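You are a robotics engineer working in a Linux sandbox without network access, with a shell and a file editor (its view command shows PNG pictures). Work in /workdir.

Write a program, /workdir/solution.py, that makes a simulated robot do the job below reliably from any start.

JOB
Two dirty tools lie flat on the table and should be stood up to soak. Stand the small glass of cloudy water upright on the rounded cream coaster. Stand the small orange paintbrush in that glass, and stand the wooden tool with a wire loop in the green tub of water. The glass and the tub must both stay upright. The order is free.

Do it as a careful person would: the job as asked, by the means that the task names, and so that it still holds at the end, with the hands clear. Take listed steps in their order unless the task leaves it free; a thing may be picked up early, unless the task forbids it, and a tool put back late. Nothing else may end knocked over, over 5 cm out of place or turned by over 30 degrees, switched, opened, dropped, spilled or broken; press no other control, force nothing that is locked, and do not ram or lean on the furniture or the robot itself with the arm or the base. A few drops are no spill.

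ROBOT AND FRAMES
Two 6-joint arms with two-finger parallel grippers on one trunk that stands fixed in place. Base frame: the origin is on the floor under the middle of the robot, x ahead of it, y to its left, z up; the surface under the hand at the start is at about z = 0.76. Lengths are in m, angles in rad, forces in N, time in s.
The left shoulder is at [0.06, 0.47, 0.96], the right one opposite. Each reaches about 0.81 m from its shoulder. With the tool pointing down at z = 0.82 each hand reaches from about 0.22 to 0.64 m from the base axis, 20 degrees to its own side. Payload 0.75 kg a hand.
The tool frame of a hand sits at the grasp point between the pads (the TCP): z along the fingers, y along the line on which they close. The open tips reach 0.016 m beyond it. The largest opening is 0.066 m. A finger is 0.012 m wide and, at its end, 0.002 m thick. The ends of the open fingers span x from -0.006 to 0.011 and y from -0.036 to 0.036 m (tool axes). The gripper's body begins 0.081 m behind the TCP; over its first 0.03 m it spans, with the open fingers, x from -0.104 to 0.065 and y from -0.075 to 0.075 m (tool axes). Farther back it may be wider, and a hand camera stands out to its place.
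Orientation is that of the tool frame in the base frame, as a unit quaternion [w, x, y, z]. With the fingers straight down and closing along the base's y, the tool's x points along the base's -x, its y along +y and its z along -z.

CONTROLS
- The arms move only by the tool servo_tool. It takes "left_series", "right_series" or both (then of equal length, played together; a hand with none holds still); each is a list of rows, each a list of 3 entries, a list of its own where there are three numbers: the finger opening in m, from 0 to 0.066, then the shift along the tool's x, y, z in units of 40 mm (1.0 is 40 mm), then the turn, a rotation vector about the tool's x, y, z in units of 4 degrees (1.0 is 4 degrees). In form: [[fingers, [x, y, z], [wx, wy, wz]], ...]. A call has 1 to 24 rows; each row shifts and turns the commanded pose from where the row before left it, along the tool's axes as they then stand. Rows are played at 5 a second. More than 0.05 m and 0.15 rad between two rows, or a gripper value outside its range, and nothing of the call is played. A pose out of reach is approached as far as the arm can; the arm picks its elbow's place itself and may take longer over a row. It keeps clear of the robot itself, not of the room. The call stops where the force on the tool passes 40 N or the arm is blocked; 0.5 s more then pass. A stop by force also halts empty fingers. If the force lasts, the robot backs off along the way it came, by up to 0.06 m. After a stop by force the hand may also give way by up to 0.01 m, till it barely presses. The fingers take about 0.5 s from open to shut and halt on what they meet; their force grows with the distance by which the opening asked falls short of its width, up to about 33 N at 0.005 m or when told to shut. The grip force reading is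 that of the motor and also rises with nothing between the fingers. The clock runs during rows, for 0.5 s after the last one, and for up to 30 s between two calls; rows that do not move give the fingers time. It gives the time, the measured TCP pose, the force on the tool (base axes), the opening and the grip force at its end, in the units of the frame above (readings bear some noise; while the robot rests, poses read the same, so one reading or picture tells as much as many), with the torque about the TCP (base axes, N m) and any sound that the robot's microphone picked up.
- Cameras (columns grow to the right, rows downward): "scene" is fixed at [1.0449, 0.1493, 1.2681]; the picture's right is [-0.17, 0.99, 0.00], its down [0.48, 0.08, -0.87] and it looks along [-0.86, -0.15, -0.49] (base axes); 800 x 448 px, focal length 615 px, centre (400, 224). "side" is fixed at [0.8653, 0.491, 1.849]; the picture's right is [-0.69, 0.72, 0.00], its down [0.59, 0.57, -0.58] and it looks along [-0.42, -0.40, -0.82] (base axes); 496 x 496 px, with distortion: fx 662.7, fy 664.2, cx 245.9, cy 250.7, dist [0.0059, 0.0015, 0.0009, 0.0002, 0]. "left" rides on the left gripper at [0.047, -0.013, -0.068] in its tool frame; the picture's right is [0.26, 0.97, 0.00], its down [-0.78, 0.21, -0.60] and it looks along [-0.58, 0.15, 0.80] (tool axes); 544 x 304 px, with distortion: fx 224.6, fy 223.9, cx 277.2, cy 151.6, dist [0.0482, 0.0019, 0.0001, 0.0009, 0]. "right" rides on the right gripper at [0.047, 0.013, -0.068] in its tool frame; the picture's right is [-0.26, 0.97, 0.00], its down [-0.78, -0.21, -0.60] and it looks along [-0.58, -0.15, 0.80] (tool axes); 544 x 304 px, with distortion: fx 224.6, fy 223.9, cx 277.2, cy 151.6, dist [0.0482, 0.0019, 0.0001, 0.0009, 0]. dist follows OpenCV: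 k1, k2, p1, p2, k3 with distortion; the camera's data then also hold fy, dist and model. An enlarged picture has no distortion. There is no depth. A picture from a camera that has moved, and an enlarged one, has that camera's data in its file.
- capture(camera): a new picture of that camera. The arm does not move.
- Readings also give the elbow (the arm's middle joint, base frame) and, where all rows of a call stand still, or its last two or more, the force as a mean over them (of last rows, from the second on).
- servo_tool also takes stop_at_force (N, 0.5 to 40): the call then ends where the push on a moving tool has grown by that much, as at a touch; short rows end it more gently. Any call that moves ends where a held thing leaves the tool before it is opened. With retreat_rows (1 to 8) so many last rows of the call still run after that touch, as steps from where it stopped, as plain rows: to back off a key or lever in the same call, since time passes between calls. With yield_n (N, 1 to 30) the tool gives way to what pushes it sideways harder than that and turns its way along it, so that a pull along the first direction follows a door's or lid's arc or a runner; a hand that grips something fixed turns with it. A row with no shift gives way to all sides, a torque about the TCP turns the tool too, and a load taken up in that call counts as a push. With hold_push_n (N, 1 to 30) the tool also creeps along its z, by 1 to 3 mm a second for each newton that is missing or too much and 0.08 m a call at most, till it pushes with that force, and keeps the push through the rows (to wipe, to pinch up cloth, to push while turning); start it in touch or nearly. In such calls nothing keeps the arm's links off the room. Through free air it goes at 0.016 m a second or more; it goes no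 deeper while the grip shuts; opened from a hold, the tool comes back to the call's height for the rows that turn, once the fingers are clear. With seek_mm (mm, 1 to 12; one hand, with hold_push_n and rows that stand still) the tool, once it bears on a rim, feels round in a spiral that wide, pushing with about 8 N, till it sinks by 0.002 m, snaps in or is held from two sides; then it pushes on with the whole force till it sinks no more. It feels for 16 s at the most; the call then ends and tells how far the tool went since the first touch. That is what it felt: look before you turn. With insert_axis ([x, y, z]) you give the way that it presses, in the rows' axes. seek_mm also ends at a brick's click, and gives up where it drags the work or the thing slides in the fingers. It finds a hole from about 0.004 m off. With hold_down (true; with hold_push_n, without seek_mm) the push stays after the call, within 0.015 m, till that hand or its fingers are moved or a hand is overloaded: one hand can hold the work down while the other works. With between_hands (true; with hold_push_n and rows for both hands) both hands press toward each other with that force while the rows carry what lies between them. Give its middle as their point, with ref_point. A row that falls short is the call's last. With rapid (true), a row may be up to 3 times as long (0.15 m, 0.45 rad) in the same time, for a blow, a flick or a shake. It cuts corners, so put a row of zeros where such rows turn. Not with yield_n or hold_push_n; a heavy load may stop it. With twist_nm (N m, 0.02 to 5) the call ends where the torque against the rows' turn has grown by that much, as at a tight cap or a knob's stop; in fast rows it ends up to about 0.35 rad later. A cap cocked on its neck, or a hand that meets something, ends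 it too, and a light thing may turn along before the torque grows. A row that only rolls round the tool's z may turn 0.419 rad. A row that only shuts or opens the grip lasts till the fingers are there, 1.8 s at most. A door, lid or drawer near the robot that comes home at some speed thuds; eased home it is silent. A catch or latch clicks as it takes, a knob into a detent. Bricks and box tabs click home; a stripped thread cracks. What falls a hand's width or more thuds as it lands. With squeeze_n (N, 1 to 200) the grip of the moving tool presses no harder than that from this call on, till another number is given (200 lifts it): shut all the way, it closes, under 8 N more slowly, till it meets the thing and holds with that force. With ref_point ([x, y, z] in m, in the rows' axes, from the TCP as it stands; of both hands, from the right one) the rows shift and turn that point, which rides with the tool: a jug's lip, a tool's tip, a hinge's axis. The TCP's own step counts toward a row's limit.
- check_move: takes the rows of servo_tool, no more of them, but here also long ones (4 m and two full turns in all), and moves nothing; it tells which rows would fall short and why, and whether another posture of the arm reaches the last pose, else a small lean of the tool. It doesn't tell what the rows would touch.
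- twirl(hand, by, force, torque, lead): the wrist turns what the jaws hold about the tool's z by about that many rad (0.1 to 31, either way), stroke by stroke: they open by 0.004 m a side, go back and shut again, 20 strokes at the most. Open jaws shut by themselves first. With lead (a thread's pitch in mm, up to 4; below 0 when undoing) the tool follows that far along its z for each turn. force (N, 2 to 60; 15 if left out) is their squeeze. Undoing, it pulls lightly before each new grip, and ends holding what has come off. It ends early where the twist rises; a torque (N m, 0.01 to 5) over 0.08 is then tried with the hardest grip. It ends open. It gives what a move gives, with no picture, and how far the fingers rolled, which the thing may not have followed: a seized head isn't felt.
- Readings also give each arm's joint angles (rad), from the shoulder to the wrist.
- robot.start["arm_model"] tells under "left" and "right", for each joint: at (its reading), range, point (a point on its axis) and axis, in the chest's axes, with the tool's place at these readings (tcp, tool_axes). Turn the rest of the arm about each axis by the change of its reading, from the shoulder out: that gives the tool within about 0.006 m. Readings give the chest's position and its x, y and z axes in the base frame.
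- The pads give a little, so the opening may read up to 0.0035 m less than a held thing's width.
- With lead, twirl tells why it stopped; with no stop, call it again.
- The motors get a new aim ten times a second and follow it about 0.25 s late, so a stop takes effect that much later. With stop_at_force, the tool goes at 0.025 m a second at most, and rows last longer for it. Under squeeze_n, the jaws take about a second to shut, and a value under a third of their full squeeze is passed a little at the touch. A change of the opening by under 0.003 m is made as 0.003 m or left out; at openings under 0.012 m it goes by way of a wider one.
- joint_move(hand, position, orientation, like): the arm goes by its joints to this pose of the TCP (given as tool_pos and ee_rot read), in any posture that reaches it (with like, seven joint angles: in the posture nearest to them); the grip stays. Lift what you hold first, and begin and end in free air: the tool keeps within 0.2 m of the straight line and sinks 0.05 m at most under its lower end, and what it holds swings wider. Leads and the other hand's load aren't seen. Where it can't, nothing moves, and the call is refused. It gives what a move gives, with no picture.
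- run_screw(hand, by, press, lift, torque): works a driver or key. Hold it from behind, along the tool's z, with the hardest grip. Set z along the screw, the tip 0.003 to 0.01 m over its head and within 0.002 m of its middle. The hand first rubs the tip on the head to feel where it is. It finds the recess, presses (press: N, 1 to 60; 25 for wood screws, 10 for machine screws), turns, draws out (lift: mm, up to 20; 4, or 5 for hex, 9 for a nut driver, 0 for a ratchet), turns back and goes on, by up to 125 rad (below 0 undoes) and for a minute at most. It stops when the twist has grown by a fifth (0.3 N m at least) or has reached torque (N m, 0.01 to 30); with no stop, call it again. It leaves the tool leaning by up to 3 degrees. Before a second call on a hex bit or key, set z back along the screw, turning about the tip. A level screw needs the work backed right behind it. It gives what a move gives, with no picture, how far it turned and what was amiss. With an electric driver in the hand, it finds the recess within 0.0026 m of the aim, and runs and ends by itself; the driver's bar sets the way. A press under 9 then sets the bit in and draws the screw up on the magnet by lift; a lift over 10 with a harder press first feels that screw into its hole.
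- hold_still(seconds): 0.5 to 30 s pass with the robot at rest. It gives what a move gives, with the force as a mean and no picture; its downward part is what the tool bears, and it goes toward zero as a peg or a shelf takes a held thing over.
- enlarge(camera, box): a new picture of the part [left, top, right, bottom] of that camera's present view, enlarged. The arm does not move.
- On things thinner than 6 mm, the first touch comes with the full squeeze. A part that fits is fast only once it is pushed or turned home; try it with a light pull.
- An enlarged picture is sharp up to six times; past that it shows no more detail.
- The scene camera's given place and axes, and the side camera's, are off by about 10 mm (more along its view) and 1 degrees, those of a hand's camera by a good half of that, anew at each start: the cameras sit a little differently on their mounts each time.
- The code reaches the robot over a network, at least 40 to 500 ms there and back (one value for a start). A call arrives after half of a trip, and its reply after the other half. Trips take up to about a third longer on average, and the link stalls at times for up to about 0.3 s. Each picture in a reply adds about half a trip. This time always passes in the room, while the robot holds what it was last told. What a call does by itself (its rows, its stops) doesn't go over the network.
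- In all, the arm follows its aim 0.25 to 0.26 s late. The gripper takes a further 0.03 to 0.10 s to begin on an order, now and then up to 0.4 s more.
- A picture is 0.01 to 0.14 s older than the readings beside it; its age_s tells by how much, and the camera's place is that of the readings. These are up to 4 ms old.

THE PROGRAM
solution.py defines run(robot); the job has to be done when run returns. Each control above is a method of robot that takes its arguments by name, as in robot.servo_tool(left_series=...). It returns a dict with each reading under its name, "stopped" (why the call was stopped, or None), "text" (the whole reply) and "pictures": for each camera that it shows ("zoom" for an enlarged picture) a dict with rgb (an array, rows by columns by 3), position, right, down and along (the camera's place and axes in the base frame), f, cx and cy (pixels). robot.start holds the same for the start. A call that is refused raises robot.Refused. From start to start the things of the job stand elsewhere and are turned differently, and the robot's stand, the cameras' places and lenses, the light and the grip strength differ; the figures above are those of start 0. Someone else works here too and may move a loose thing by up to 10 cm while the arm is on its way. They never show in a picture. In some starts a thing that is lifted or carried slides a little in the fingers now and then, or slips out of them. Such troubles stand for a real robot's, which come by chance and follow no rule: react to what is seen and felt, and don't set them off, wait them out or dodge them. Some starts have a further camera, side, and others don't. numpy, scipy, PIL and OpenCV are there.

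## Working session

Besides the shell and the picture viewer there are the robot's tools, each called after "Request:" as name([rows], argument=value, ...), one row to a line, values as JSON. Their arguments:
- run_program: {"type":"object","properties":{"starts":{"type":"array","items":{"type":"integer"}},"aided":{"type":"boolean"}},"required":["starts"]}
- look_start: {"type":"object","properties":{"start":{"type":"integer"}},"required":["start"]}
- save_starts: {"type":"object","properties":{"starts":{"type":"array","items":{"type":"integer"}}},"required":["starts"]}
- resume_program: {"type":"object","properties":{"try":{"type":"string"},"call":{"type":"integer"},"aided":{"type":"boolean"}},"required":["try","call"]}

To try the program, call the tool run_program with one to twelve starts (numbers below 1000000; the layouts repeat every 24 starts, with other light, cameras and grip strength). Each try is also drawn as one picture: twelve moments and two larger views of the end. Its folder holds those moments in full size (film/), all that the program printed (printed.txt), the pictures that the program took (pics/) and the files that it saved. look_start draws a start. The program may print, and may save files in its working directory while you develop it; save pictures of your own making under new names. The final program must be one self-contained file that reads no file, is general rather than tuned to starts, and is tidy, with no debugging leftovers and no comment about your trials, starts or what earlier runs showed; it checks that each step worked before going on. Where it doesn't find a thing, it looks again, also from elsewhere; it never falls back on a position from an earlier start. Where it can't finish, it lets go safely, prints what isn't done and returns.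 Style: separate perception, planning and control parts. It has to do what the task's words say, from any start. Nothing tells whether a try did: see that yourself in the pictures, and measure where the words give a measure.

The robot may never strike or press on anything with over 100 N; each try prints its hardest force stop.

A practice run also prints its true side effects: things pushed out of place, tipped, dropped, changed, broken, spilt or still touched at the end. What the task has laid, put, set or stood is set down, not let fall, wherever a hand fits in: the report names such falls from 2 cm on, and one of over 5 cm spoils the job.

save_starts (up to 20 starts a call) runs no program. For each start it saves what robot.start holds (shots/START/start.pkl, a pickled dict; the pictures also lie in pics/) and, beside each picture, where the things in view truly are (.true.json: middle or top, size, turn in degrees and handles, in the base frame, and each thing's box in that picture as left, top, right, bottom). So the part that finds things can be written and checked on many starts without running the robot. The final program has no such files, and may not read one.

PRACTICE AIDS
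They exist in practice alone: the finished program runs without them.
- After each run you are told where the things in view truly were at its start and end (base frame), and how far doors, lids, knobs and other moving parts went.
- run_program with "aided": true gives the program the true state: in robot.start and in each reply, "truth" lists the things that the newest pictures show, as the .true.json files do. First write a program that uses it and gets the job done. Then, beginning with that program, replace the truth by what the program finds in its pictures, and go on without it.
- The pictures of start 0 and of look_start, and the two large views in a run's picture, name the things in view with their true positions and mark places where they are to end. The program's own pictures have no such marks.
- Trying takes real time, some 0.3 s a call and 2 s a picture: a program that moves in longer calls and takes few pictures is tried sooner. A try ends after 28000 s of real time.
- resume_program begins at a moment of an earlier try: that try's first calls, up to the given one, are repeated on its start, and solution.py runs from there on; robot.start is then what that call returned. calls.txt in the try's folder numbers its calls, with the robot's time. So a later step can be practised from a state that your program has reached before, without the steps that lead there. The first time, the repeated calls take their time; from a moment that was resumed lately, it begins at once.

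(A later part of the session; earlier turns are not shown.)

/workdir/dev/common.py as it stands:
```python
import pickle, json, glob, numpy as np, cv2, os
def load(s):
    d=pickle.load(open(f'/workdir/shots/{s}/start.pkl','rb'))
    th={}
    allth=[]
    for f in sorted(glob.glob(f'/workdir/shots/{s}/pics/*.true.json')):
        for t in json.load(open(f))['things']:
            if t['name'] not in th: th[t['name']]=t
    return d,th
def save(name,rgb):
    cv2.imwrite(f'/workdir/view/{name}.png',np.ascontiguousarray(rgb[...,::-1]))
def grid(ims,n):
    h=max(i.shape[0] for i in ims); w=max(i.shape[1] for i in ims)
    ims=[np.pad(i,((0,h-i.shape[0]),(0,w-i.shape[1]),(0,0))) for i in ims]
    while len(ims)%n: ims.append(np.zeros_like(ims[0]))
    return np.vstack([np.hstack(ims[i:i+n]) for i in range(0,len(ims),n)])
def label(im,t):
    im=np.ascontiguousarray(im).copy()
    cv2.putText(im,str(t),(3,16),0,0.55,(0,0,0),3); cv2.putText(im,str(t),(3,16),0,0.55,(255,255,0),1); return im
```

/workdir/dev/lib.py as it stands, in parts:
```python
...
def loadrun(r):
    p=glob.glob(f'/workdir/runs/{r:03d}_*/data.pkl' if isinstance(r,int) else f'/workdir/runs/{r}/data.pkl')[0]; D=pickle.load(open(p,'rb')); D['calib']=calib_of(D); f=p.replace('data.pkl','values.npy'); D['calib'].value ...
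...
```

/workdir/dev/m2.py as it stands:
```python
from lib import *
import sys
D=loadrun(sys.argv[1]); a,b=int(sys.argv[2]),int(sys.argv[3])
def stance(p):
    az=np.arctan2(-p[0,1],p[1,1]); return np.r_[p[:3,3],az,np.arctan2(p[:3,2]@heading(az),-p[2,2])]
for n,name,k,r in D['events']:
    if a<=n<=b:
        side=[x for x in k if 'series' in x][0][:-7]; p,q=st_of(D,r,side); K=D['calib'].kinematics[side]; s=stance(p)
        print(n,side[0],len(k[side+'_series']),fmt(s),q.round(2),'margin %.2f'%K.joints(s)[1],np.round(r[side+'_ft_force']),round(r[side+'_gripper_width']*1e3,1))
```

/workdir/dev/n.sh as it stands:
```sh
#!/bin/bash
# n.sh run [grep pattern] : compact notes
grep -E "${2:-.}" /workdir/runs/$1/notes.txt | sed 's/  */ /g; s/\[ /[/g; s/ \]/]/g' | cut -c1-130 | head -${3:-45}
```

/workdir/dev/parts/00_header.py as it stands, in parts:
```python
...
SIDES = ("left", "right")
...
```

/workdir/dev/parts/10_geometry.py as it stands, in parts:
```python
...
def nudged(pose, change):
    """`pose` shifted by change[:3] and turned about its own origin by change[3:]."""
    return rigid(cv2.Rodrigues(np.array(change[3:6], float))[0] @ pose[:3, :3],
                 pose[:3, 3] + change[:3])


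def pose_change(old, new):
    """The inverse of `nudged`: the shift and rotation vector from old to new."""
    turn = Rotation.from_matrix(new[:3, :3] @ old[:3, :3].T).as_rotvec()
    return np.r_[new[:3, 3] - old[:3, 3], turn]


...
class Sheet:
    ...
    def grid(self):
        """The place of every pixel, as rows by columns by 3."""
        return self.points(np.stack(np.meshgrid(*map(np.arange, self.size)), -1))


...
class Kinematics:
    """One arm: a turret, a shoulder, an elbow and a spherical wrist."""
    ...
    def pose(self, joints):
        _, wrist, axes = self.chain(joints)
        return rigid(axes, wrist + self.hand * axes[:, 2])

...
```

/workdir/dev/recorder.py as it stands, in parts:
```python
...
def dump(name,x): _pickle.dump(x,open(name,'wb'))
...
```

Request:
run_program(starts=[15,16,17,18,19,21,22,23], aided=true)

```text
start 15: the program ran to its end; ended at 508 s after 507 calls; force stops 0; side effects: none; picture: runs/015_start15/film.png
truly, at the start (base frame, m): small glass middle [0.53, 0.002, 0.785], turned -121.0 degrees; round clay coaster middle [0.297, -0.087, 0.764], turned 25.0 degrees; small paintbrush middle [0.593, -0.126, 0.762], turned 28.0 degrees; wire loop tool middle [0.454, -0.149, 0.766], turned -9.0 degrees; clay reclaim tub middle [0.563, 0.171, 0.793], turned 84.0 degrees; clear plastic film middle [0.388, 0.201, 0.773], its own corners [[0.304, 0.271, 0.76], [0.291, 0.151, 0.76], [0.472, 0.131, 0.76], [0.486, 0.248, 0.76]], 99% lying open; clear parts tray middle [0.386, 0.195, 0.769], turned -90.0 degrees; instruction leaflet middle [0.377, 0.189, 0.76], its own corners [[0.288, 0.247, 0.76], [0.308, 0.109, 0.76], [0.466, 0.132, 0.76], [0.446, 0.27, 0.76]], 100% lying open; lid middle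 [0.672, 0.209, 0.88], turned -96.0 degrees; used paper towel middle [0.344, 0.397, 0.765], its own corners [[0.296, 0.428, 0.763], [0.341, 0.34, 0.765], [0.392, 0.366, 0.763], [0.347, 0.454, 0.764]], 100% lying open; used paper towel middle [0.334, 0.421, 0.77], its own corners [[0.289, 0.483, 0.769], [0.352, 0.345, 0.768], [0.379, 0.359, 0.771], [0.316, 0.497, 0.771]], 90% lying open; vitamin bottle middle [0.672, 0.209, 0.823], turned -96.0 degrees
truly, at the end (base frame, m): small glass middle [0.3, -0.086, 0.793], turned -150.0 degrees; round clay coaster middle [0.297, -0.087, 0.764], turned 25.0 degrees; small paintbrush middle [0.291, -0.082, 0.81], turned -16.0 degrees; wire loop tool middle [0.569, 0.151, 0.815], turned 119.0 degrees; clay reclaim tub middle [0.563, 0.171, 0.793], turned 84.0 degrees; wheel head middle [0.408, 0.546, 0.841], turned -90.0 degrees; wheel spindle middle [0.408, 0.546, 0.832], turned to -0.0 degrees (shut 0.0, open 360.0); wheel speed dial middle [0.412, 0.481, 0.799], turned to 0.0 degrees (shut 0.0, open 180.0); used paper towel middle [0.334, 0.421, 0.77], its own corners [[0.289, 0.483, 0.769], [0.352, 0.345, 0.768], [0.379, 0.359, 0.771], [0.316, 0.497, 0.771]], 90% lying open; used paper towel middle [0.344, 0.397, 0.765], its own corners [[0.296, 0.428, 0.763], [0.341, 0.34, 0.765], [0.392, 0.366, 0.763], [0.347, 0.454, 0.764]], 100% lying open; splash pan middle [0.408, 0.546, 0.827], turned -79.0 degrees; cardboard box middle [0.426, 0.486, 0.801], turned -71.0 degrees; vase shaping guide middle [0.366, 0.467, 0.767], turned -90.0 degrees; bowl shaping guide middle [0.381, 0.482, 0.767], turned -90.0 degrees; mini pottery wheel middle [0.408, 0.546, 0.796], turned -79.0 degrees; smeared foil scrap middle [0.291, 0.529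, 0.764], its own corners [[0.269, 0.557, 0.763], [0.275, 0.497, 0.763], [0.313, 0.501, 0.763], [0.307, 0.561, 0.763]], 100% lying open
truly, parts that move: wheel speed dial turns from 0 (shut) to 180 (open) degrees: 0 at the start, 0 to 0 on the way, 0 at the end; wheel spindle turns from 0 (shut) to 360 (open) degrees: -0 at the start, -0 to -0 on the way, -0 at the end
Trying again: the paintbrush is not where it was.
Trying again: the paintbrush is not in the right hand.
Trying again: the paintbrush is not in the right hand.

start 16: the program ran to its end; ended at 309 s after 299 calls; force stops 0; side effects: none; picture: runs/015_start16/film.png
truly, at the start (base frame, m): small glass middle [0.556, 0.051, 0.785], turned 86.0 degrees; round clay coaster middle [0.345, -0.04, 0.764], turned 39.0 degrees; small paintbrush middle [0.43, -0.002, 0.762], turned 79.0 degrees; wire loop tool middle [0.233, 0.003, 0.766], turned 117.0 degrees; clay reclaim tub middle [0.497, 0.156, 0.793], turned -68.0 degrees; clear plastic film middle [0.338, 0.251, 0.773], its own corners [[0.254, 0.321, 0.76], [0.241, 0.201, 0.76], [0.422, 0.181, 0.76], [0.436, 0.298, 0.76]], 99% lying open; clear parts tray middle [0.336, 0.245, 0.769], turned -90.0 degrees; instruction leaflet middle [0.327, 0.239, 0.76], its own corners [[0.238, 0.297, 0.76], [0.258, 0.159, 0.76], [0.416, 0.182, 0.76], [0.396, 0.32, 0.76]], 100% lying open; lid middle [0.622, 0.259, 0.88], turned -96.0 degrees; vitamin bottle middle [0.622, 0.259, 0.823], turned -96.0 degrees; used paper towel middle [0.294, 0.447, 0.765], its own corners [[0.246, 0.477, 0.763], [0.292, 0.39, 0.765], [0.342, 0.416, 0.763], [0.297, 0.504, 0.764]], 100% lying open; clay mould tube middle [0.471, 0.445, 0.784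], turned -90.0 degrees; used paper towel middle [0.285, 0.471, 0.77], its own corners [[0.24, 0.533, 0.769], [0.302, 0.395, 0.768], [0.329, 0.409, 0.771], [0.267, 0.547, 0.771]], 90% lying open
truly, at the end (base frame, m): small glass middle [0.344, -0.043, 0.793], turned 85.0 degrees; round clay coaster middle [0.345, -0.04, 0.764], turned 39.0 degrees; small paintbrush middle [0.337, -0.036, 0.81], turned -45.0 degrees; wire loop tool middle [0.497, 0.136, 0.813], turned 84.0 degrees; clay reclaim tub middle [0.497, 0.156, 0.793], turned -68.0 degrees; wheel head middle [0.358, 0.596, 0.841], turned -90.0 degrees; wheel speed dial middle [0.362, 0.531, 0.799], turned to 0.0 degrees (shut 0.0, open 180.0); used paper towel middle [0.294, 0.447, 0.765], its own corners [[0.246, 0.477, 0.763], [0.292, 0.39, 0.765], [0.342, 0.416, 0.763], [0.297, 0.504, 0.764]], 100% lying open; used paper towel middle [0.285, 0.471, 0.77], its own corners [[0.24, 0.533, 0.769], [0.302, 0.395, 0.768], [0.329, 0.409, 0.771], [0.267, 0.547, 0.771]], 90% lying open; cardboard box middle [0.376, 0.536, 0.801], turned -71.0 degrees; splash pan middle [0.358, 0.596, 0.827], turned -79.0 degrees; clay mould tube middle [0.471, 0.445, 0.784], turned -90.0 degrees; vase shaping guide middle [0.316, 0.517, 0.767], turned -90.0 degrees; clear plastic film middle [0.338, 0.251, 0.773], its own corners [[0.254, 0.321, 0.76], [0.241, 0.201, 0.76], [0.422, 0.181, 0.76], [0.436, 0.298, 0.76]], 99% lying open; bowl shaping guide middle [0.331, 0.531, 0.767], turned -90.0 degrees; clear parts tray middle [0.336, 0.245, 0.769], turned -90.0 degrees
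truly, parts that move: wheel speed dial turns from 0 (shut) to 180 (open) degrees: 0 at the start, 0 to 0 on the way, 0 at the end; wheel spindle turns from 0 (shut) to 360 (open) degrees: -0 at the start, -0 to -0 on the way, -0 at the end

start 17: the program ran to its end; ended at 367 s after 376 calls; force stops 0; side effects: none; picture: runs/015_start17/film.png
truly, at the start (base frame, m): small glass middle [0.622, -0.121, 0.785], turned -141.0 degrees; round clay coaster middle [0.329, -0.055, 0.764], turned -112.0 degrees; small paintbrush middle [0.517, -0.132, 0.762], turned -115.0 degrees; wire loop tool middle [0.514, -0.261, 0.766], turned -86.0 degrees; clay reclaim tub middle [0.557, 0.116, 0.793], turned 65.0 degrees; clear plastic film middle [0.388, 0.101, 0.773], its own corners [[0.304, 0.171, 0.76], [0.291, 0.051, 0.76], [0.472, 0.031, 0.76], [0.486, 0.148, 0.76]], 99% lying open; clear parts tray middle [0.386, 0.095, 0.769], turned -90.0 degrees; instruction leaflet middle [0.377, 0.089, 0.76], its own corners [[0.288, 0.147, 0.76], [0.308, 0.009, 0.76], [0.466, 0.032, 0.76], [0.446, 0.17, 0.76]], 100% lying open; used paper towel middle [0.344, 0.297, 0.765], its own corners [[0.296, 0.327, 0.763], [0.342, 0.24, 0.765], [0.392, 0.266, 0.763], [0.347, 0.354, 0.764]], 100% lying open; used paper towel middle [0.335, 0.321, 0.77], its own corners [[0.29, 0.383, 0.769], [0.352, 0.245, 0.768], [0.379, 0.259, 0.771], [0.317, 0.397, 0.771]], 90% lying open; lid middle [0.672, 0.109, 0.88], turned -96.0 degrees; wheel speed dial middle [0.412, 0.381, 0.799], turned to 0.0 degrees (shut 0.0, open 180.0); vase shaping guide middle [0.366, 0.367, 0.767], turned -90.0 degrees; cardboard box middle [0.426, 0.386, 0.801], turned -71.0 degrees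; bowl shaping guide middle [0.381, 0.381, 0.767], turned -90.0 degrees; vitamin bottle middle [0.672, 0.109, 0.823], turned -96.0 degrees
truly, at the end (base frame, m): small glass middle [0.333, -0.052, 0.793], turned -156.0 degrees; round clay coaster middle [0.329, -0.055, 0.764], turned -112.0 degrees; small paintbrush middle [0.327, -0.044, 0.81], turned -60.0 degrees; wire loop tool middle [0.576, 0.122, 0.813], turned -169.0 degrees; clay reclaim tub middle [0.557, 0.116, 0.793], turned 65.0 degrees; wheel head middle [0.408, 0.446, 0.841], turned -90.0 degrees; splash pan middle [0.408, 0.446, 0.827], turned -79.0 degrees; wheel speed dial middle [0.412, 0.381, 0.799], turned to 0.0 degrees (shut 0.0, open 180.0); mini pottery wheel middle [0.408, 0.446, 0.796], turned -79.0 degrees; cardboard box middle [0.426, 0.386, 0.801], turned -71.0 degrees; vase shaping guide middle [0.366, 0.367, 0.767], turned -90.0 degrees; bowl shaping guide middle [0.381, 0.381, 0.767], turned -90.0 degrees; used paper towel middle [0.335, 0.321, 0.77], its own corners [[0.29, 0.383, 0.769], [0.352, 0.245, 0.768], [0.379, 0.259, 0.771], [0.317, 0.397, 0.771]], 90% lying open; clay comb middle [0.34, 0.444, 0.764], turned -90.0 degrees; smeared foil scrap middle [0.291, 0.429, 0.764], its own corners [[0.269, 0.457, 0.763], [0.275, 0.397, 0.763], [0.313, 0.401, 0.763], [0.307, 0.461, 0.763]], 100% lying open; used paper towel middle [0.344, 0.297, 0.765], its own corners [[0.296, 0.327, 0.763], [0.342, 0.24, 0.765], [0.392, 0.266, 0.763], [0.347, 0.354, 0.764]], 100% lying open
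truly, parts that move: wheel speed dial turns from 0 (shut) to 180 (open) degrees: 0 at the start, 0 to 0 on the way, 0 at the end; wheel spindle turns from 0 (shut) to 360 (open) degrees: -0 at the start, -0 to -0 on the way, -0 at the end

start 18: the program ran to its end; ended at 582 s after 471 calls; force stops 0; side effects: none; picture: runs/015_start18/film.png
truly, at the start (base frame, m): small glass middle [0.406, 0.049, 0.785], turned -42.0 degrees; round clay coaster middle [0.303, 0.032, 0.764], turned 85.0 degrees; small paintbrush middle [0.525, 0.023, 0.762], turned -151.0 degrees; wire loop tool middle [0.279, -0.045, 0.766], turned 169.0 degrees; clay reclaim tub middle [0.502, 0.168, 0.793], turned 132.0 degrees; clear plastic film middle [0.338, 0.251, 0.773], its own corners [[0.254, 0.321, 0.76], [0.241, 0.201, 0.76], [0.422, 0.181, 0.76], [0.436, 0.298, 0.76]], 99% lying open; clear parts tray middle [0.336, 0.245, 0.769], turned -90.0 degrees; instruction leaflet middle [0.327, 0.239, 0.76], its own corners [[0.238, 0.297, 0.76], [0.258, 0.159, 0.76], [0.416, 0.182, 0.76], [0.396, 0.32, 0.76]], 100% lying open; lid middle [0.622, 0.259, 0.88], turned -96.0 degrees; used paper towel middle [0.294, 0.447, 0.765], its own corners [[0.246, 0.477, 0.763], [0.292, 0.39, 0.765], [0.342, 0.416, 0.763], [0.297, 0.504, 0.764]], 100% lying open; used paper towel middle [0.285, 0.471, 0.77], its own corners [[0.24, 0.533, 0.769], [0.302, 0.395, 0.768], [0.329, 0.409, 0.771], [0.267, 0.547, 0.771]], 90% lying open; clay mould tube middle [0.471, 0.445, 0.784], turned -90.0 degrees; vitamin bottle middle [0.622, 0.259, 0.823], turned -96.0 degrees
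truly, at the end (base frame, m): small glass middle [0.304, 0.029, 0.793], turned -42.0 degrees; round clay coaster middle [0.303, 0.032, 0.764], turned 86.0 degrees; small paintbrush middle [0.314, 0.031, 0.81], turned -176.0 degrees; wire loop tool middle [0.52, 0.173, 0.813], turned -166.0 degrees; clay reclaim tub middle [0.502, 0.168, 0.793], turned 132.0 degrees; wheel speed dial middle [0.362, 0.531, 0.799], turned to 0.0 degrees (shut 0.0, open 180.0); wheel head middle [0.358, 0.596, 0.841], turned -90.0 degrees; used paper towel middle [0.294, 0.447, 0.765], its own corners [[0.246, 0.477, 0.763], [0.292, 0.39, 0.765], [0.342, 0.416, 0.763], [0.297, 0.504, 0.764]], 100% lying open; used paper towel middle [0.285, 0.471, 0.77], its own corners [[0.24, 0.533, 0.769], [0.302, 0.395, 0.768], [0.329, 0.409, 0.771], [0.267, 0.547, 0.771]], 90% lying open; cardboard box middle [0.376, 0.536, 0.801], turned -71.0 degrees; clear plastic film middle [0.338, 0.251, 0.773], its own corners [[0.254, 0.321, 0.76], [0.241, 0.201, 0.76], [0.422, 0.181, 0.76], [0.436, 0.298, 0.76]], 99% lying open; splash pan middle [0.358, 0.596, 0.827], turned -79.0 degrees; clay mould tube middle [0.471, 0.445, 0.784], turned -90.0 degrees; vase shaping guide middle [0.316, 0.517, 0.767], turned -90.0 degrees; clear parts tray middle [0.336, 0.245, 0.769], turned -90.0 degrees; bowl shaping guide middle [0.331, 0.531, 0.767], turned -90.0 degrees
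truly, parts that move: wheel speed dial turns from 0 (shut) to 180 (open) degrees: 0 at the start, 0 to 0 on the way, 0 at the end
Trying again: the paintbrush is not where it was.
Trying again: the right arm stopped: stopped in row 9 (right hand): the held thing left the tool; the commanded pose is now the measured one.

start 19: the program ran to its end; ended at 315 s after 307 calls; force stops 0; side effects: none; picture: runs/015_start19/film.png
truly, at the start (base frame, m): small glass middle [0.443, 0.037, 0.785], turned 108.0 degrees; round clay coaster middle [0.34, 0.073, 0.764], turned 72.0 degrees; small paintbrush middle [0.498, -0.111, 0.762], turned 35.0 degrees; wire loop tool middle [0.366, -0.127, 0.766], turned -68.0 degrees; clay reclaim tub middle [0.551, 0.129, 0.793], turned 128.0 degrees; clear plastic film middle [0.338, 0.251, 0.773], its own corners [[0.254, 0.321, 0.76], [0.241, 0.201, 0.76], [0.422, 0.181, 0.76], [0.436, 0.298, 0.76]], 99% lying open; clear parts tray middle [0.336, 0.245, 0.769], turned -90.0 degrees; instruction leaflet middle [0.327, 0.239, 0.76], its own corners [[0.238, 0.297, 0.76], [0.258, 0.159, 0.76], [0.416, 0.182, 0.76], [0.396, 0.32, 0.76]], 100% lying open; lid middle [0.622, 0.259, 0.88], turned -96.0 degrees
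truly, at the end (base frame, m): small glass middle [0.343, 0.066, 0.793], turned 108.0 degrees; round clay coaster middle [0.34, 0.073, 0.764], turned 72.0 degrees; small paintbrush middle [0.34, 0.076, 0.81], turned -61.0 degrees; wire loop tool middle [0.571, 0.136, 0.814], turned -156.0 degrees; clay reclaim tub middle [0.552, 0.13, 0.793], turned 127.0 degrees; wheel speed dial middle [0.362, 0.531, 0.799], turned to 0.0 degrees (shut 0.0, open 180.0); wheel head middle [0.358, 0.596, 0.841], turned -90.0 degrees; used paper towel middle [0.294, 0.447, 0.765], its own corners [[0.246, 0.478, 0.763], [0.291, 0.39, 0.765], [0.342, 0.416, 0.763], [0.297, 0.504, 0.764]], 100% lying open; used paper towel middle [0.284, 0.471, 0.77], its own corners [[0.239, 0.533, 0.769], [0.302, 0.395, 0.768], [0.329, 0.409, 0.771], [0.266, 0.547, 0.771]], 90% lying open; cardboard box middle [0.376, 0.536, 0.801], turned -71.0 degrees; clear plastic film middle [0.338, 0.251, 0.773], its own corners [[0.254, 0.321, 0.76], [0.241, 0.201, 0.76], [0.422, 0.181, 0.76], [0.436, 0.298, 0.76]], 99% lying open; splash pan middle [0.358, 0.596, 0.827], turned -79.0 degrees; vase shaping guide middle [0.316, 0.517, 0.767], turned -90.0 degrees; clear parts tray middle [0.336, 0.245, 0.769], turned -90.0 degrees; bowl shaping guide middle [0.331, 0.532, 0.767], turned -90.0 degrees; instruction leaflet middle [0.327, 0.239, 0.76], its own corners [[0.238, 0.297, 0.76], [0.258, 0.159, 0.76], [0.416, 0.182, 0.76], [0.396, 0.32, 0.76]], 100% lying open
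truly, parts that move: wheel speed dial turns from 0 (shut) to 180 (open) degrees: 0 at the start, 0 to 0 on the way, 0 at the end

start 21: the program ran to its end; ended at 551 s after 425 calls; force stops 0; side effects: none; picture: runs/015_start21/film.png
truly, at the start (base frame, m): small glass middle [0.567, -0.096, 0.785], turned -133.0 degrees; round clay coaster middle [0.306, 0.066, 0.764], turned 93.0 degrees; small paintbrush middle [0.436, -0.059, 0.762], turned 50.0 degrees; wire loop tool middle [0.338, -0.173, 0.766], turned 129.0 degrees; clay reclaim tub middle [0.552, 0.15, 0.793], turned 120.0 degrees; clear plastic film middle [0.388, 0.201, 0.773], its own corners [[0.304, 0.271, 0.76], [0.291, 0.151, 0.76], [0.472, 0.131, 0.76], [0.486, 0.248, 0.76]], 99% lying open; clear parts tray middle [0.386, 0.195, 0.769], turned -90.0 degrees; instruction leaflet middle [0.377, 0.189, 0.76], its own corners [[0.288, 0.247, 0.76], [0.308, 0.109, 0.76], [0.466, 0.132, 0.76], [0.446, 0.27, 0.76]], 100% lying open
truly, at the end (base frame, m): small glass middle [0.307, 0.066, 0.793], turned -130.0 degrees; round clay coaster middle [0.306, 0.066, 0.764], turned 93.0 degrees; small paintbrush middle [0.303, 0.075, 0.81], turned -61.0 degrees; wire loop tool middle [0.551, 0.131, 0.813], turned 85.0 degrees; clay reclaim tub middle [0.552, 0.15, 0.793], turned 120.0 degrees; wheel head middle [0.408, 0.546, 0.841], turned -90.0 degrees; wheel speed dial middle [0.412, 0.481, 0.799], turned to 0.0 degrees (shut 0.0, open 180.0); used paper towel middle [0.334, 0.421, 0.77], its own corners [[0.289, 0.483, 0.769], [0.352, 0.345, 0.768], [0.379, 0.359, 0.771], [0.316, 0.497, 0.771]], 90% lying open; splash pan middle [0.408, 0.546, 0.827],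 turned -79.0 degrees; used paper towel middle [0.344, 0.397, 0.765], its own corners [[0.296, 0.428, 0.763], [0.341, 0.34, 0.765], [0.392, 0.366, 0.763], [0.347, 0.454, 0.764]], 100% lying open; cardboard box middle [0.426, 0.486, 0.801], turned -71.0 degrees; vase shaping guide middle [0.366, 0.467, 0.767], turned -90.0 degrees; bowl shaping guide middle [0.381, 0.482, 0.767], turned -90.0 degrees; mini pottery wheel middle [0.408, 0.546, 0.796], turned -79.0 degrees; smeared foil scrap middle [0.291, 0.529, 0.764], its own corners [[0.269, 0.557, 0.763], [0.275, 0.497, 0.763], [0.313, 0.501, 0.763], [0.307, 0.561, 0.763]], 100% lying open; clay comb middle [0.34, 0.544, 0.764], turned -90.0 degrees
truly, parts that move: wheel speed dial turns from 0 (shut) to 180 (open) degrees: 0 at the start, 0 to 0 on the way, 0 at the end; wheel spindle turns from 0 (shut) to 360 (open) degrees: -0 at the start, -0 to -0 on the way, -0 at the end
Trying again: the left arm stopped: stopped in row 9 (left hand): the held thing left the tool; the commanded pose is now the measured one.

start 22: the program ran to its end; ended at 505 s after 473 calls; force stops 0; side effects: none; picture: runs/015_start22/film.png
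truly, at the start (base frame, m): small glass middle [0.588, 0.046, 0.785], turned -90.0 degrees; round clay coaster middle [0.25, -0.044, 0.764], turned -165.0 degrees; small paintbrush middle [0.465, -0.051, 0.762], turned -22.0 degrees; wire loop tool middle [0.343, -0.116, 0.766], turned 99.0 degrees; clay reclaim tub middle [0.493, 0.099, 0.793], turned -58.0 degrees; clear plastic film middle [0.338, 0.251, 0.773], its own corners [[0.254, 0.321, 0.76], [0.241, 0.201, 0.76], [0.422, 0.181, 0.76], [0.436, 0.298, 0.76]], 99% lying open; clear parts tray middle [0.336, 0.245, 0.769], turned -90.0 degrees; instruction leaflet middle [0.327, 0.239, 0.76], its own corners [[0.238, 0.297, 0.76], [0.258, 0.159, 0.76], [0.416, 0.182, 0.76], [0.396, 0.32, 0.76]], 100% lying open; lid middle [0.622, 0.259, 0.88], turned -96.0 degrees; vitamin bottle middle [0.622, 0.259, 0.823], turned -96.0 degrees; used paper towel middle [0.294, 0.447, 0.765], its own corners [[0.246, 0.478, 0.763], [0.291, 0.39, 0.765], [0.342, 0.416, 0.763], [0.297, 0.504, 0.764]], 100% lying open; used paper towel middle [0.284, 0.471, 0.77], its own corners [[0.239, 0.533, 0.769], [0.302, 0.395, 0.768], [0.329, 0.409, 0.771], [0.266, 0.547, 0.771]], 90% lying open
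truly, at the end (base frame, m): small glass middle [0.253, -0.038, 0.793], turned -32.0 degrees; round clay coaster middle [0.25, -0.044, 0.764], turned -165.0 degrees; small paintbrush middle [0.243, -0.037, 0.81], turned -12.0 degrees; wire loop tool middle [0.494, 0.08, 0.813], turned 98.0 degrees; clay reclaim tub middle [0.493, 0.099, 0.793], turned -58.0 degrees; wheel speed dial middle [0.362, 0.531, 0.799], turned to 0.0 degrees (shut 0.0, open 180.0); wheel head middle [0.358, 0.596, 0.841], turned -90.0 degrees; used paper towel middle [0.294, 0.447, 0.765], its own corners [[0.246, 0.478, 0.763], [0.291, 0.39, 0.765], [0.342, 0.416, 0.763], [0.297, 0.504, 0.764]], 100% lying open; used paper towel middle [0.284, 0.471, 0.77], its own corners [[0.239, 0.533, 0.769], [0.302, 0.395, 0.768], [0.329, 0.409, 0.771], [0.266, 0.547, 0.771]], 90% lying open; cardboard box middle [0.376, 0.536, 0.801], turned -71.0 degrees; splash pan middle [0.358, 0.596, 0.827], turned -79.0 degrees; clear plastic film middle [0.338, 0.251, 0.773], its own corners [[0.254, 0.321, 0.76], [0.241, 0.201, 0.76], [0.422, 0.181, 0.76], [0.436, 0.298, 0.76]], 99% lying open; vase shaping guide middle [0.316, 0.517, 0.767], turned -90.0 degrees; clear parts tray middle [0.336, 0.245, 0.769], turned -90.0 degrees; bowl shaping guide middle [0.331, 0.532, 0.767], turned -90.0 degrees; instruction leaflet middle [0.327, 0.239, 0.76], its own corners [[0.238, 0.297, 0.76], [0.258, 0.159, 0.76], [0.416, 0.182, 0.76], [0.396, 0.32, 0.76]], 100% lying open
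truly, parts that move: wheel speed dial turns from 0 (shut) to 180 (open) degrees: 0 at the start, 0 to 0 on the way, 0 at the end; tea light carton lid turns from 0 (shut) to 170 (open) degrees: -0 at the start, -0 to -0 on the way, -0 at the end
Trying again: the left arm stopped: stopped in row 1 (left hand): the held thing left the tool; the commanded pose is now the measured one.
Trying again: the right arm stopped: stopped in row 7 (right hand): the held thing left the tool; the commanded pose is now the measured one.

start 23: the program ran to its end; ended at 420 s after 373 calls; force stops 0; side effects: none; picture: runs/015_start23/film.png
truly, at the start (base frame, m): small glass middle [0.544, 0.0, 0.785], turned -138.0 degrees; round clay coaster middle [0.31, 0.074, 0.764], turned 47.0 degrees; small paintbrush middle [0.586, -0.164, 0.762], turned 99.0 degrees; wire loop tool middle [0.326, -0.159, 0.766], turned -174.0 degrees; clay reclaim tub middle [0.586, 0.095, 0.793], turned 8.0 degrees; clear plastic film middle [0.388, 0.201, 0.773], its own corners [[0.304, 0.271, 0.76], [0.291, 0.151, 0.76], [0.472, 0.131, 0.76], [0.486, 0.248, 0.76]], 99% lying open; clear parts tray middle [0.386, 0.195, 0.769], turned -90.0 degrees; instruction leaflet middle [0.377, 0.189, 0.76], its own corners [[0.288, 0.247, 0.76], [0.308, 0.109, 0.76], [0.466, 0.132, 0.76], [0.446, 0.27, 0.76]], 100% lying open; used paper towel middle [0.344, 0.397, 0.765], its own corners [[0.296, 0.427, 0.763], [0.342, 0.34, 0.765], [0.392, 0.366, 0.763], [0.347, 0.454, 0.764]], 100% lying open; used paper towel middle [0.335, 0.421, 0.77], its own corners [[0.29, 0.483, 0.769], [0.352, 0.345, 0.768], [0.379, 0.359, 0.771], [0.317, 0.497, 0.771]], 90% lying open;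 lid middle [0.672, 0.209, 0.88], turned -96.0 degrees; vitamin bottle middle [0.672, 0.209, 0.823], turned -96.0 degrees; vase shaping guide middle [0.366, 0.467, 0.767], turned -90.0 degrees; wheel speed dial middle [0.412, 0.481, 0.799], turned to 0.0 degrees (shut 0.0, open 180.0); cardboard box middle [0.426, 0.486, 0.801], turned -71.0 degrees; bowl shaping guide middle [0.381, 0.481, 0.767], turned -90.0 degrees
truly, at the end (base frame, m): small glass middle [0.307, 0.072, 0.793], turned -138.0 degrees; round clay coaster middle [0.31, 0.074, 0.764], turned 47.0 degrees; small paintbrush middle [0.302, 0.081, 0.81], turned -60.0 degrees; wire loop tool middle [0.604, 0.087, 0.813], turned 169.0 degrees; clay reclaim tub middle [0.586, 0.095, 0.793], turned 8.0 degrees; wheel head middle [0.408, 0.546, 0.841], turned -90.0 degrees; wheel spindle middle [0.408, 0.546, 0.832], turned to -0.0 degrees (shut 0.0, open 360.0); wheel speed dial middle [0.412, 0.481, 0.799], turned to 0.0 degrees (shut 0.0, open 180.0); used paper towel middle [0.335, 0.421, 0.77], its own corners [[0.29, 0.483, 0.769], [0.352, 0.345, 0.768], [0.379, 0.359, 0.771], [0.317, 0.497, 0.771]], 90% lying open; splash pan middle [0.408, 0.546, 0.827], turned -79.0 degrees; used paper towel middle [0.344, 0.397, 0.765], its own corners [[0.296, 0.427, 0.763], [0.342, 0.34, 0.765], [0.392, 0.366, 0.763], [0.347, 0.454, 0.764]], 100% lying open; cardboard box middle [0.426, 0.486, 0.801], turned -71.0 degrees; vase shaping guide middle [0.366, 0.467, 0.767], turned -90.0 degrees; bowl shaping guide middle [0.381, 0.481, 0.767], turned -90.0 degrees; mini pottery wheel middle [0.408, 0.546, 0.796], turned -79.0 degrees; smeared foil scrap middle [0.291, 0.529, 0.764], its own corners [[0.269,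 0.557, 0.763], [0.275, 0.497, 0.763], [0.313, 0.501, 0.763], [0.307, 0.561, 0.763]], 100% lying open
truly, parts that move: wheel speed dial turns from 0 (shut) to 180 (open) degrees: 0 at the start, 0 to 0 on the way, 0 at the end; wheel spindle turns from 0 (shut) to 360 (open) degrees: -0 at the start, -0 to -0 on the way, -0 at the end
```

```bash
cd /workdir/dev && for s in 15 18 21 22; do echo == $s; ./n.sh 015_start$s 'MOVE|LET|STOP|NONE|gripped|wide.*shift|sound' 40 | sed 's/<run_path>.Setback: //; s/stopped in row//; s/; the commanded.*//' | cut -c1-100; done
```

```text
== 15
[98 105s] MOVE glass right cost 1.07 (0.529 -0.004 0.796 45 32) grip 0.036
[113 143s] gripped w 42.20 fz 3.10
[165 182s] MOVE paint right cost 1.15 (0.564 -0.146 0.777 28 16) grip 0.076
[172 200s] MOVED small paintbrush [-34. -43. 0.] since 171
[177 200s] LET_GO the paintbrush is not where it was
[201 211s] MOVE wire right relayed cost 2.38 (0.414 -0.147 0.776 -8 0) grip 0.115
[231 250s] gripped w 9.20 fz 0.20
[256 276s] MOVED wire loop tool [-1. -2. -6.] since 255
[281 289s] MOVE wire left cost 0.81 (0.345 -0.006 0.777 -213 -8) grip 0.116
[301 319s] gripped w 9.20 fz 3.60
[323 347s] MOVED wire loop tool [-9. 10. -13.] since 322
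[347 357s] MOVE paint right cost 0.98 (0.532 -0.188 0.777 28 8) grip 0.074
[370 385s] gripped w 0.00 fz 4.50
[370 385s] LET_GO the paintbrush is not in the right hand
[395 397s] MOVE paint right cost 0.99 (0.531 -0.187 0.777 28 8) grip 0.074
[417 424s] gripped w 0.00 fz 1.10
[417 424s] LET_GO the paintbrush is not in the right hand
[442 436s] MOVE paint right cost 0.98 (0.531 -0.187 0.777 28 8) grip 0.074
[463 469s] gripped w 5.10 fz 0.60
[482 490s] MOVED small paintbrush [3. 2. -5.] since 481
== 18
[98 126s] MOVE glass left cost 0.55 (0.406 0.047 0.797 -75 4) grip 0.037
[114 168s] gripped w 42.00 fz -0.10
[159 203s] MOVE wire left cost 2.19 (0.320 -0.053 0.777 -193 -8) grip 0.114
[177 245s] gripped w 9.10 fz 2.90
[201 275s] MOVED wire loop tool [-15. -4. -12.] since 200
[227 289s] MOVE paint right relayed cost 4.74 (0.522 0.019 0.776 29 32) grip 0.042
[229 312s] MOVED small paintbrush [-30. -51. 0.] since 228
[230 313s] MOVED small paintbrush [-10. -16. 0.] since 229
[234 313s] L27 near paint nv 4 cert 0.00 NONE
[234 313s] LET_GO the paintbrush is not where it was
[258 326s] L32 near paint nv 4 cert 0.00 NONE
[274 326s] L33 wide paint nv 4 cert 1.72 shift [-37.9 -64.4 0.] err [1. -0.4 0.] 0.46
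[274 326s] MOVE paint right relayed cost 2.99 (0.488 -0.043 0.777 30 16) grip 0.046
[295 375s] gripped w 3.40 fz 0.70
[349 424s] MOVE paint right cost 1.02 (0.440 -0.105 0.777 16 -8) grip 0.074
[372 468s] gripped w 5.00 fz 1.60
[373 471s] STOPPED  9 (right hand): the held thing left the tool
[373 471s] LET_GO the right arm stopped:  9 (right hand): the held thing left the tool; the comm
[398 484s] MOVE paint right cost 1.00 (0.438 -0.111 0.777 11 -8) grip 0.074
[421 524s] gripped w 4.10 fz -0.30
[446 558s] MOVED small paintbrush [-4. 0. -7.] since 445
== 21
[100 123s] MOVE glass right cost 0.86 (0.568 -0.103 0.797 30 18) grip 0.037
[115 164s] gripped w 42.60 fz 4.50
[135 191s] MOVED small glass [-1. -1. -5.] since 134
[160 204s] MOVE paint right cost 1.07 (0.419 -0.087 0.777 49 8) grip 0.074
[182 248s] gripped w 4.90 fz -0.50
[203 278s] MOVED small paintbrush [2. -3. -7.] since 202
[228 293s] MOVE wire right relayed cost 2.35 (0.367 -0.209 0.776 131 0) grip 0.115
[252 333s] gripped w 9.50 fz 0.20
[301 382s] MOVE wire left cost 0.81 (0.312 -0.036 0.777 -209 -8) grip 0.116
[323 426s] gripped w 10.60 fz 0.10
[324 429s] STOPPED  9 (left hand): the held thing left the tool
[324 429s] LET_GO the left arm stopped:  9 (left hand): the held thing left the tool; the comman
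[350 446s] MOVE wire left cost 0.80 (0.308 -0.037 0.777 -208 -8) grip 0.116
[375 494s] gripped w 10.60 fz -0.50
[401 530s] MOVED wire loop tool [-3. 14. -14.] since 400
== 22
[100 106s] MOVE glass left cost 3.74 (0.583 0.046 0.796 -45 25) grip 0.036
[115 147s] gripped w 41.90 fz 2.00
[118 151s] STOPPED  1 (left hand): the held thing left the tool
[118 151s] LET_GO the left arm stopped:  1 (left hand): the held thing left the tool; the comman
[143 164s] MOVE glass right cost 3.63 (0.587 0.036 0.795 60 53) grip 0.035
[161 196s] gripped w 41.30 fz -0.10
[214 240s] MOVE paint right cost 1.10 (0.432 -0.040 0.777 158 -8) grip 0.074
[233 277s] gripped w 5.20 fz 1.60
[255 304s] MOVED small paintbrush [4. -2. -8.] since 254
[280 316s] MOVE wire right relayed cost 2.37 (0.346 -0.162 0.776 98 0) grip 0.115
[303 348s] gripped w 9.40 fz -0.80
[310 357s] STOPPED  7 (right hand): the held thing left the tool
[310 357s] LET_GO the right arm stopped:  7 (right hand): the held thing left the tool; the comm
[335 369s] MOVE wire right relayed cost 2.40 (0.349 -0.110 0.776 108 0) grip 0.115
[358 402s] gripped w 10.90 fz -1.10
[406 439s] MOVE wire left cost 0.81 (0.344 -0.007 0.776 -62 0) grip 0.115
[430 470s] gripped w 10.90 fz -0.50
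[449 490s] MOVED wire loop tool [-8. 11. -14.] since 448
```

```bash
cd /workdir/dev && export OMP_NUM_THREADS=1; ./n.sh 015_start15 '^\[(3[5-9][0-9]|4[0-6][0-9]) .*(paint|touched|gripped)' 30 | cut -c1-110; python3 m2.py 015_start15 360 370; python3 m2.py 015_start15 408 417|tail -4;  python3 m2.py 015_start15 455 463|tail -4; echo; ./n.sh 015_start21 '^\[1[1-3][0-9] '; python3 m2.py 015_start21 128 135; grep -h touched ../runs/015_*/notes.txt | sed 's/.*touched//; s/[][]//g' | awk '{printf "%s/%s ", $3,$5}'
```

```text
[353 368s] L43 near paint nv 4 cert 2.27 shift [-0.6 0.8 0.] err [-0.8 -3.9 0.] 1.16
[359 372s] L44 near paint nv 4 cert 2.37 shift [-0.2 -0.2 0.] err [-1. -4.1 0.] 0.95
[369 383s] touched [2.3 2.1 3.7] fz 2.60
[370 385s] gripped w 0.00 fz 4.50
[370 385s] LET_GO <run_path>.Setback: the paintbrush is not in the right hand
[395 397s] L49 near paint nv 4 cert 1.30 shift [-3.4 -2.2 -5.9] err [-0.6 -4.9 0.] 0.38
[395 397s] MOVE paint right cost 0.99 (0.531 -0.187 0.777 28 8) grip 0.074
[401 408s] L50 near paint nv 4 cert 2.21 shift [0. 1.2 0.] err [-0.6 -3.7 0.] 1.70
[407 413s] L51 near paint nv 4 cert 2.34 shift [-0.3 -0.3 0.] err [-0.9 -4. 0.] 2.08
[416 422s] touched [2.4 1. 3.9] fz 2.10
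[417 424s] gripped w 0.00 fz 1.10
[417 424s] LET_GO <run_path>.Setback: the paintbrush is not in the right hand
[442 436s] L56 near paint nv 4 cert 1.39 shift [-3.4 -2.8 -6.6] err [-0.7 -4.9 0.] 0.27
[442 436s] MOVE paint right cost 0.98 (0.531 -0.187 0.777 28 8) grip 0.074
[448 448s] L57 near paint nv 4 cert 2.30 shift [-0.5 0.9 0.] err [-1.2 -4. 0.] 1.76
[454 452s] L58 near paint nv 4 cert 2.31 shift [-0. 0.3 0.] err [-1.2 -3.7 0.] 0.86
[462 461s] touched [1. 0.1 1.2] fz 1.00
[463 469s] gripped w 5.10 fz 0.60
[469 473s] L59 hand paint nv 4 cert 3.48 shift [1.7 -0. 1.1] 0.62 err [-1.6 -3.7 -0.2] 0.59
360 r 3 (0.53 -0.18 0.787   26   8) [0.53 0.81 1.24 0.04 0.95 0.1 ] margin 0.41 [-16.  -9.   4.] 28.9
361 r 1 (0.53 -0.18 0.785   26   9) [0.53 0.81 1.24 0.04 0.93 0.1 ] margin 0.41 [-4. -3.  4.] 28.9
362 r 1 (0.53 -0.19 0.783   26   8) [0.53 0.81 1.25 0.03 0.94 0.1 ] margin 0.41 [2. 1. 4.] 28.9
363 r 1 (0.53 -0.19 0.780   26   8) [0.53 0.82 1.25 0.03 0.94 0.1 ] margin 0.41 [-9. -7.  4.] 28.9
364 r 1 (0.53 -0.19 0.780   26   8) [0.54 0.82 1.25 0.03 0.93 0.11] margin 0.41 [3. 2. 4.] 28.9
365 r 1 (0.53 -0.19 0.778   26   8) [0.54 0.82 1.25 0.03 0.93 0.11] margin 0.40 [-4. -3.  5.] 28.9
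366 r 1 (0.53 -0.19 0.778   26   8) [0.54 0.82 1.25 0.03 0.93 0.11] margin 0.41 [-8. -6.  6.] 28.9
367 r 1 (0.53 -0.19 0.778   26   8) [0.54 0.82 1.25 0.03 0.93 0.1 ] margin 0.40 [-21. -12.   8.] 28.9
368 r 1 (0.53 -0.19 0.777   26   8) [0.54 0.82 1.25 0.03 0.93 0.1 ] margin 0.40 [ 2.  1. 14.] 28.6
369 r 1 (0.53 -0.18 0.780   26   8) [0.54 0.82 1.24 0.03 0.93 0.1 ] margin 0.40 [-16. -10.   3.] 28.9
370 r 8 (0.53 -0.18 0.782   26   9) [0.54 0.82 1.23 0.03 0.94 0.11] margin 0.40 [-4. -4.  4.] 0.0
414 r 1 (0.53 -0.19 0.777   26   8) [0.54 0.82 1.25 0.03 0.92 0.11] margin 0.40 [ 7.  3. 10.] 28.9
415 r 1 (0.53 -0.19 0.777   26   8) [0.54 0.82 1.25 0.03 0.92 0.11] margin 0.40 [ 4.  2. 12.] 28.6
416 r 1 (0.53 -0.18 0.780   26   8) [0.54 0.82 1.24 0.03 0.94 0.11] margin 0.40 [-16.  -8.   2.] 28.9
417 r 8 (0.53 -0.18 0.783   26   9) [0.54 0.82 1.24 0.03 0.93 0.1 ] margin 0.40 [-3. -2.  1.] 0.0
460 r 1 (0.53 -0.19 0.778   27   8) [0.53 0.82 1.25 0.04 0.92 0.08] margin 0.40 [-5. -4.  7.] 28.9
461 r 1 (0.53 -0.19 0.778   27   8) [0.53 0.82 1.25 0.04 0.92 0.08] margin 0.40 [-12.  -8.   9.] 28.9
462 r 1 (0.53 -0.19 0.778   27   8) [0.53 0.82 1.25 0.04 0.93 0.08] margin 0.40 [-2. -2.  1.] 28.9
463 r 8 (0.53 -0.18 0.778   27   8) [0.54 0.82 1.25 0.04 0.92 0.08] margin 0.40 [0. 1. 1.] 5.1

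[113 156s] L6 near glass nv 4 cert 2.24 shift [0.1 -0.4 0.] err [2.4 -5.8 0.] 0.00
[115 164s] gripped w 42.60 fz 4.50
[121 167s] L7 hand glass nv 4 cert 2.41 shift [2.5 -1.5 0.5] 1.21 err [2.4 -6.2 -0.4] 1.00
[128 180s] L8 hand glass nv 4 cert 1.33 shift [0.1 1. 0.] 1.70 err [4.5 -3.4 1.3] 1.91
[128 180s] L9 near coast nv 4 cert 0.90 shift [-0.2 1.2 0.] err [4.2 -4.8 0.] 0.00
[129 183s] lower (0.311 0.062 0.806 30 16) lean 0.53
[134 188s] touched [2. 2.6 6.2] fz 1.00
[134 188s] lowered True off [2. 2.6 6.2] fz 1.00
[135 191s] MOVED small glass [-1. -1. -5.] since 134
129 r 3 (0.31 0.06 0.826   30  16) [ 1.19  0.84  1.07 -0.18  1.02  0.74] margin 0.39 [-10. -23.  -0.] 42.2
130 r 3 (0.31 0.06 0.814   30  16) [ 1.19  0.86  1.08 -0.18  0.99  0.74] margin 0.37 [1. 6. 4.] 42.2
131 r 1 (0.31 0.06 0.812   30  17) [ 1.19  0.86  1.08 -0.2   0.99  0.74] margin 0.37 [-0. -1.  3.] 42.2
132 r 1 (0.31 0.06 0.808   30  16) [ 1.19  0.86  1.09 -0.19  0.98  0.75] margin 0.37 [ 7. 16. -2.] 42.2
133 r 1 (0.31 0.06 0.807   30  16) [ 1.19  0.86  1.09 -0.19  0.97  0.75] margin 0.36 [ -5. -14.   8.] 42.2
134 r 1 (0.31 0.06 0.812   30  16) [ 1.19  0.86  1.07 -0.19  0.99  0.75] margin 0.36 [ -8. -22.   1.] 42.2
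135 r 7 (0.31 0.06 0.812   30  16) [ 1.19  0.86  1.07 -0.19  0.99  0.75] margin 0.36 [-4. -7. -0.] 66.1
0.3/-2.20 2.1/-0.90 4.6/2.10 2.6/0.60 3.7/2.60 3.9/2.10 1.2/1.00 -0.5/-1.60 -0.2/-0.10 -1.7/2.20 -0.3/-0.60 1.1/0.80 -0.7/-0.90 5.3/3.30 2.7/-1.00 1./2.00 1.1/2.10 2./0.60 -1./-1.30 1./0.60 0.1/-0.50 -0.3/-1.50 5./1.30 1.3/-0.10 6.2/1.00 1.5/-0.50 0.3/-2.00 0.9/-2.00 -1.8/0.50 -1.4/0.50 -0.4/-2.60 -1.3/2.10 -1.5/4.00 -1.1/0.00 1.4/-0.50 -1.8/0.90 -0.6/0.20 3.5/2.10 -0.1/-0.50 0./3.10 4.7/2.00 
```

```bash
cd /workdir/dev && export OMP_NUM_THREADS=1; cat > j1.py <<'P'
from lib import *
import sys
def jac(K,q):
    p=K.pose(q); return np.array([pose_change(p,K.pose(q+1e-5*e))/1e-5 for e in np.eye(6)]).T
def ik(K,pose,q):
    for _ in range(6): q=q+np.linalg.solve(jac(K,q),pose_change(K.pose(q),pose))
    return q
def series(r):
    D=loadrun(r); out={s:[] for s in SIDES}; K=D['calib'].kinematics
    rd=lambda r,s:np.array(r[s+'_joint angles'])[Kinematics.REAL_JOINTS]
    cmd={s:K[s].pose(rd(D['start'],s)) for s in SIDES}; prev={s:rd(D['start'],s) for s in SIDES}; stops=0
    for n,name,k,r in D['events']:
        s=[x for x in k if 'series' in x][0][:-7]; q=rd(r,s)
        for o,sh,tu in k[s+'_series']: cmd[s]=cmd[s]@nudged(np.eye(4),np.r_[np.array(sh)*0.04,np.radians(np.array(tu)*4)])
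        if r['stopped']: cmd[s]=K[s].pose(q); stops+=1; continue
        aim=ik(K[s],cmd[s],q); tau=jac(K[s],q).T@np.r_[r[s+'_ft_force'],r[s+'_torque']]
        out[s].append(np.r_[n,q,aim-q,tau,q-prev[s],r[s+'_gripper_width'],len(k[s+'_series']),r[s+'_tool_pos'][2],stops]); prev[s]=q
    return {s:np.array(x) for s,x in out.items()}
if __name__=='__main__':
    import glob
    R={os.path.basename(p):series(os.path.basename(p)) for p in sorted(glob.glob('/workdir/runs/01[45]_*'))}; pickle.dump(R,open('joints.pkl','wb'))
    W,H=330,230; ims=[]
    for r in ['015_start15','015_start21','015_start19']:
        X=R[r]['right']
        for j in (0,1,2):
            im=np.full((H,W,3),255,np.uint8); cv2.line(im,(W//2,0),(W//2,H),(180,180,180)); cv2.line(im,(0,H//2),(W,H//2),(180,180,180))
            for x in X:
                c=(255,0,0) if x[19+j]>0.001 else (0,0,255) if x[19+j]<-0.001 else (0,160,0)
                cv2.circle(im,(int(W/2+x[7+j]*4000),int(H/2-x[13+j]*18)),2,c,-1)
            ims.append(label(im,'%s j%d'%(r[4:],j)))
    save('j',grid(ims,3))
P
python3 j1.py
```

```text
(no output)
```

View /workdir/view/j.png

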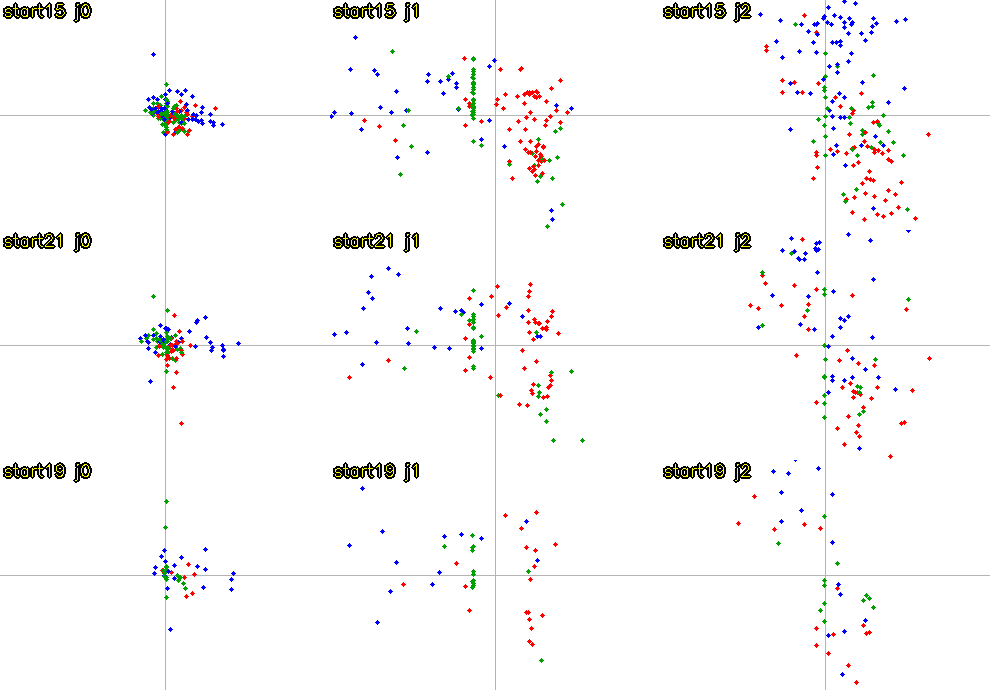

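```bash
cd /workdir/dev && export OMP_NUM_THREADS=1; cat > j2.py <<'P'
from lib import *
R=pickle.load(open('joints.pkl','rb')); np.set_printoptions(precision=1,suppress=True,linewidth=160)
K=[]
for r,S in R.items():
    X=S['right'] if len(S['right'])>len(S['left']) else S['left']; d=np.diff(X,axis=0); small=(abs(d[:,1:7]).max(1)<0.02)&(d[:,0]==1)
    A=d[small,7:13]; B=d[small,13:19]; k=(A*B).sum(0)/(A*A).sum(0); K.append(k)
    if len(K)<5: print(r,small.sum(),'k',k,'resid',np.round((B-k*A).std(0),2).tolist())
k=np.median(K,0); print(k)
W,H=330,200; ims=[]
for r in ['015_start15','015_start21','015_start22']:
    X=R[r]['right']; off=X[:,7:13]-X[:,13:19]/k   # lead at which the torque reading is zero
    for j,xs in ((1,np.arange(len(X))/len(X)),(2,np.arange(len(X))/len(X)),(2,X[:,3]/2.6)):
        im=np.full((H,W,3),255,np.uint8); cv2.line(im,(0,H//2),(W,H//2),(180,180,180))
        for x,a,o in zip(X,xs,off):
            c=(255,0,0) if x[19+j]>0.001 else (0,0,255) if x[19+j]<-0.001 else (0,160,0)
            cv2.circle(im,(int(a*W),int(H/2-o[j]*3300)),2,c,-1)
        ims.append(label(im,'%s j%d'%(r[4:],j)))
save('j',grid(ims,3))
P
python3 j2.py
```

```text
014_start10 69 k [  18.3  -14.3 -423.2    0.2   78.3   -1.7] resid [0.89, 2.82, 3.21, 0.42, 2.86, 0.08]
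014_start11 39 k [-282.6  -31.9 -431.3   19.   226.3   -2.7] resid [1.2, 2.59, 2.24, 0.62, 2.44, 0.04]
014_start14 40 k [  20.1   38.8 -369.6   -4.8  111.3    1.9] resid [1.33, 2.25, 3.82, 0.73, 3.5, 0.09]
014_start9 63 k [-104.1   24.4 -461.9  -17.9  250.3    1.7] resid [0.47, 2.21, 2.83, 0.3, 2.3, 0.07]
[ -43.   -23.3 -420.7   -2.3  145.7   -0.6]
```

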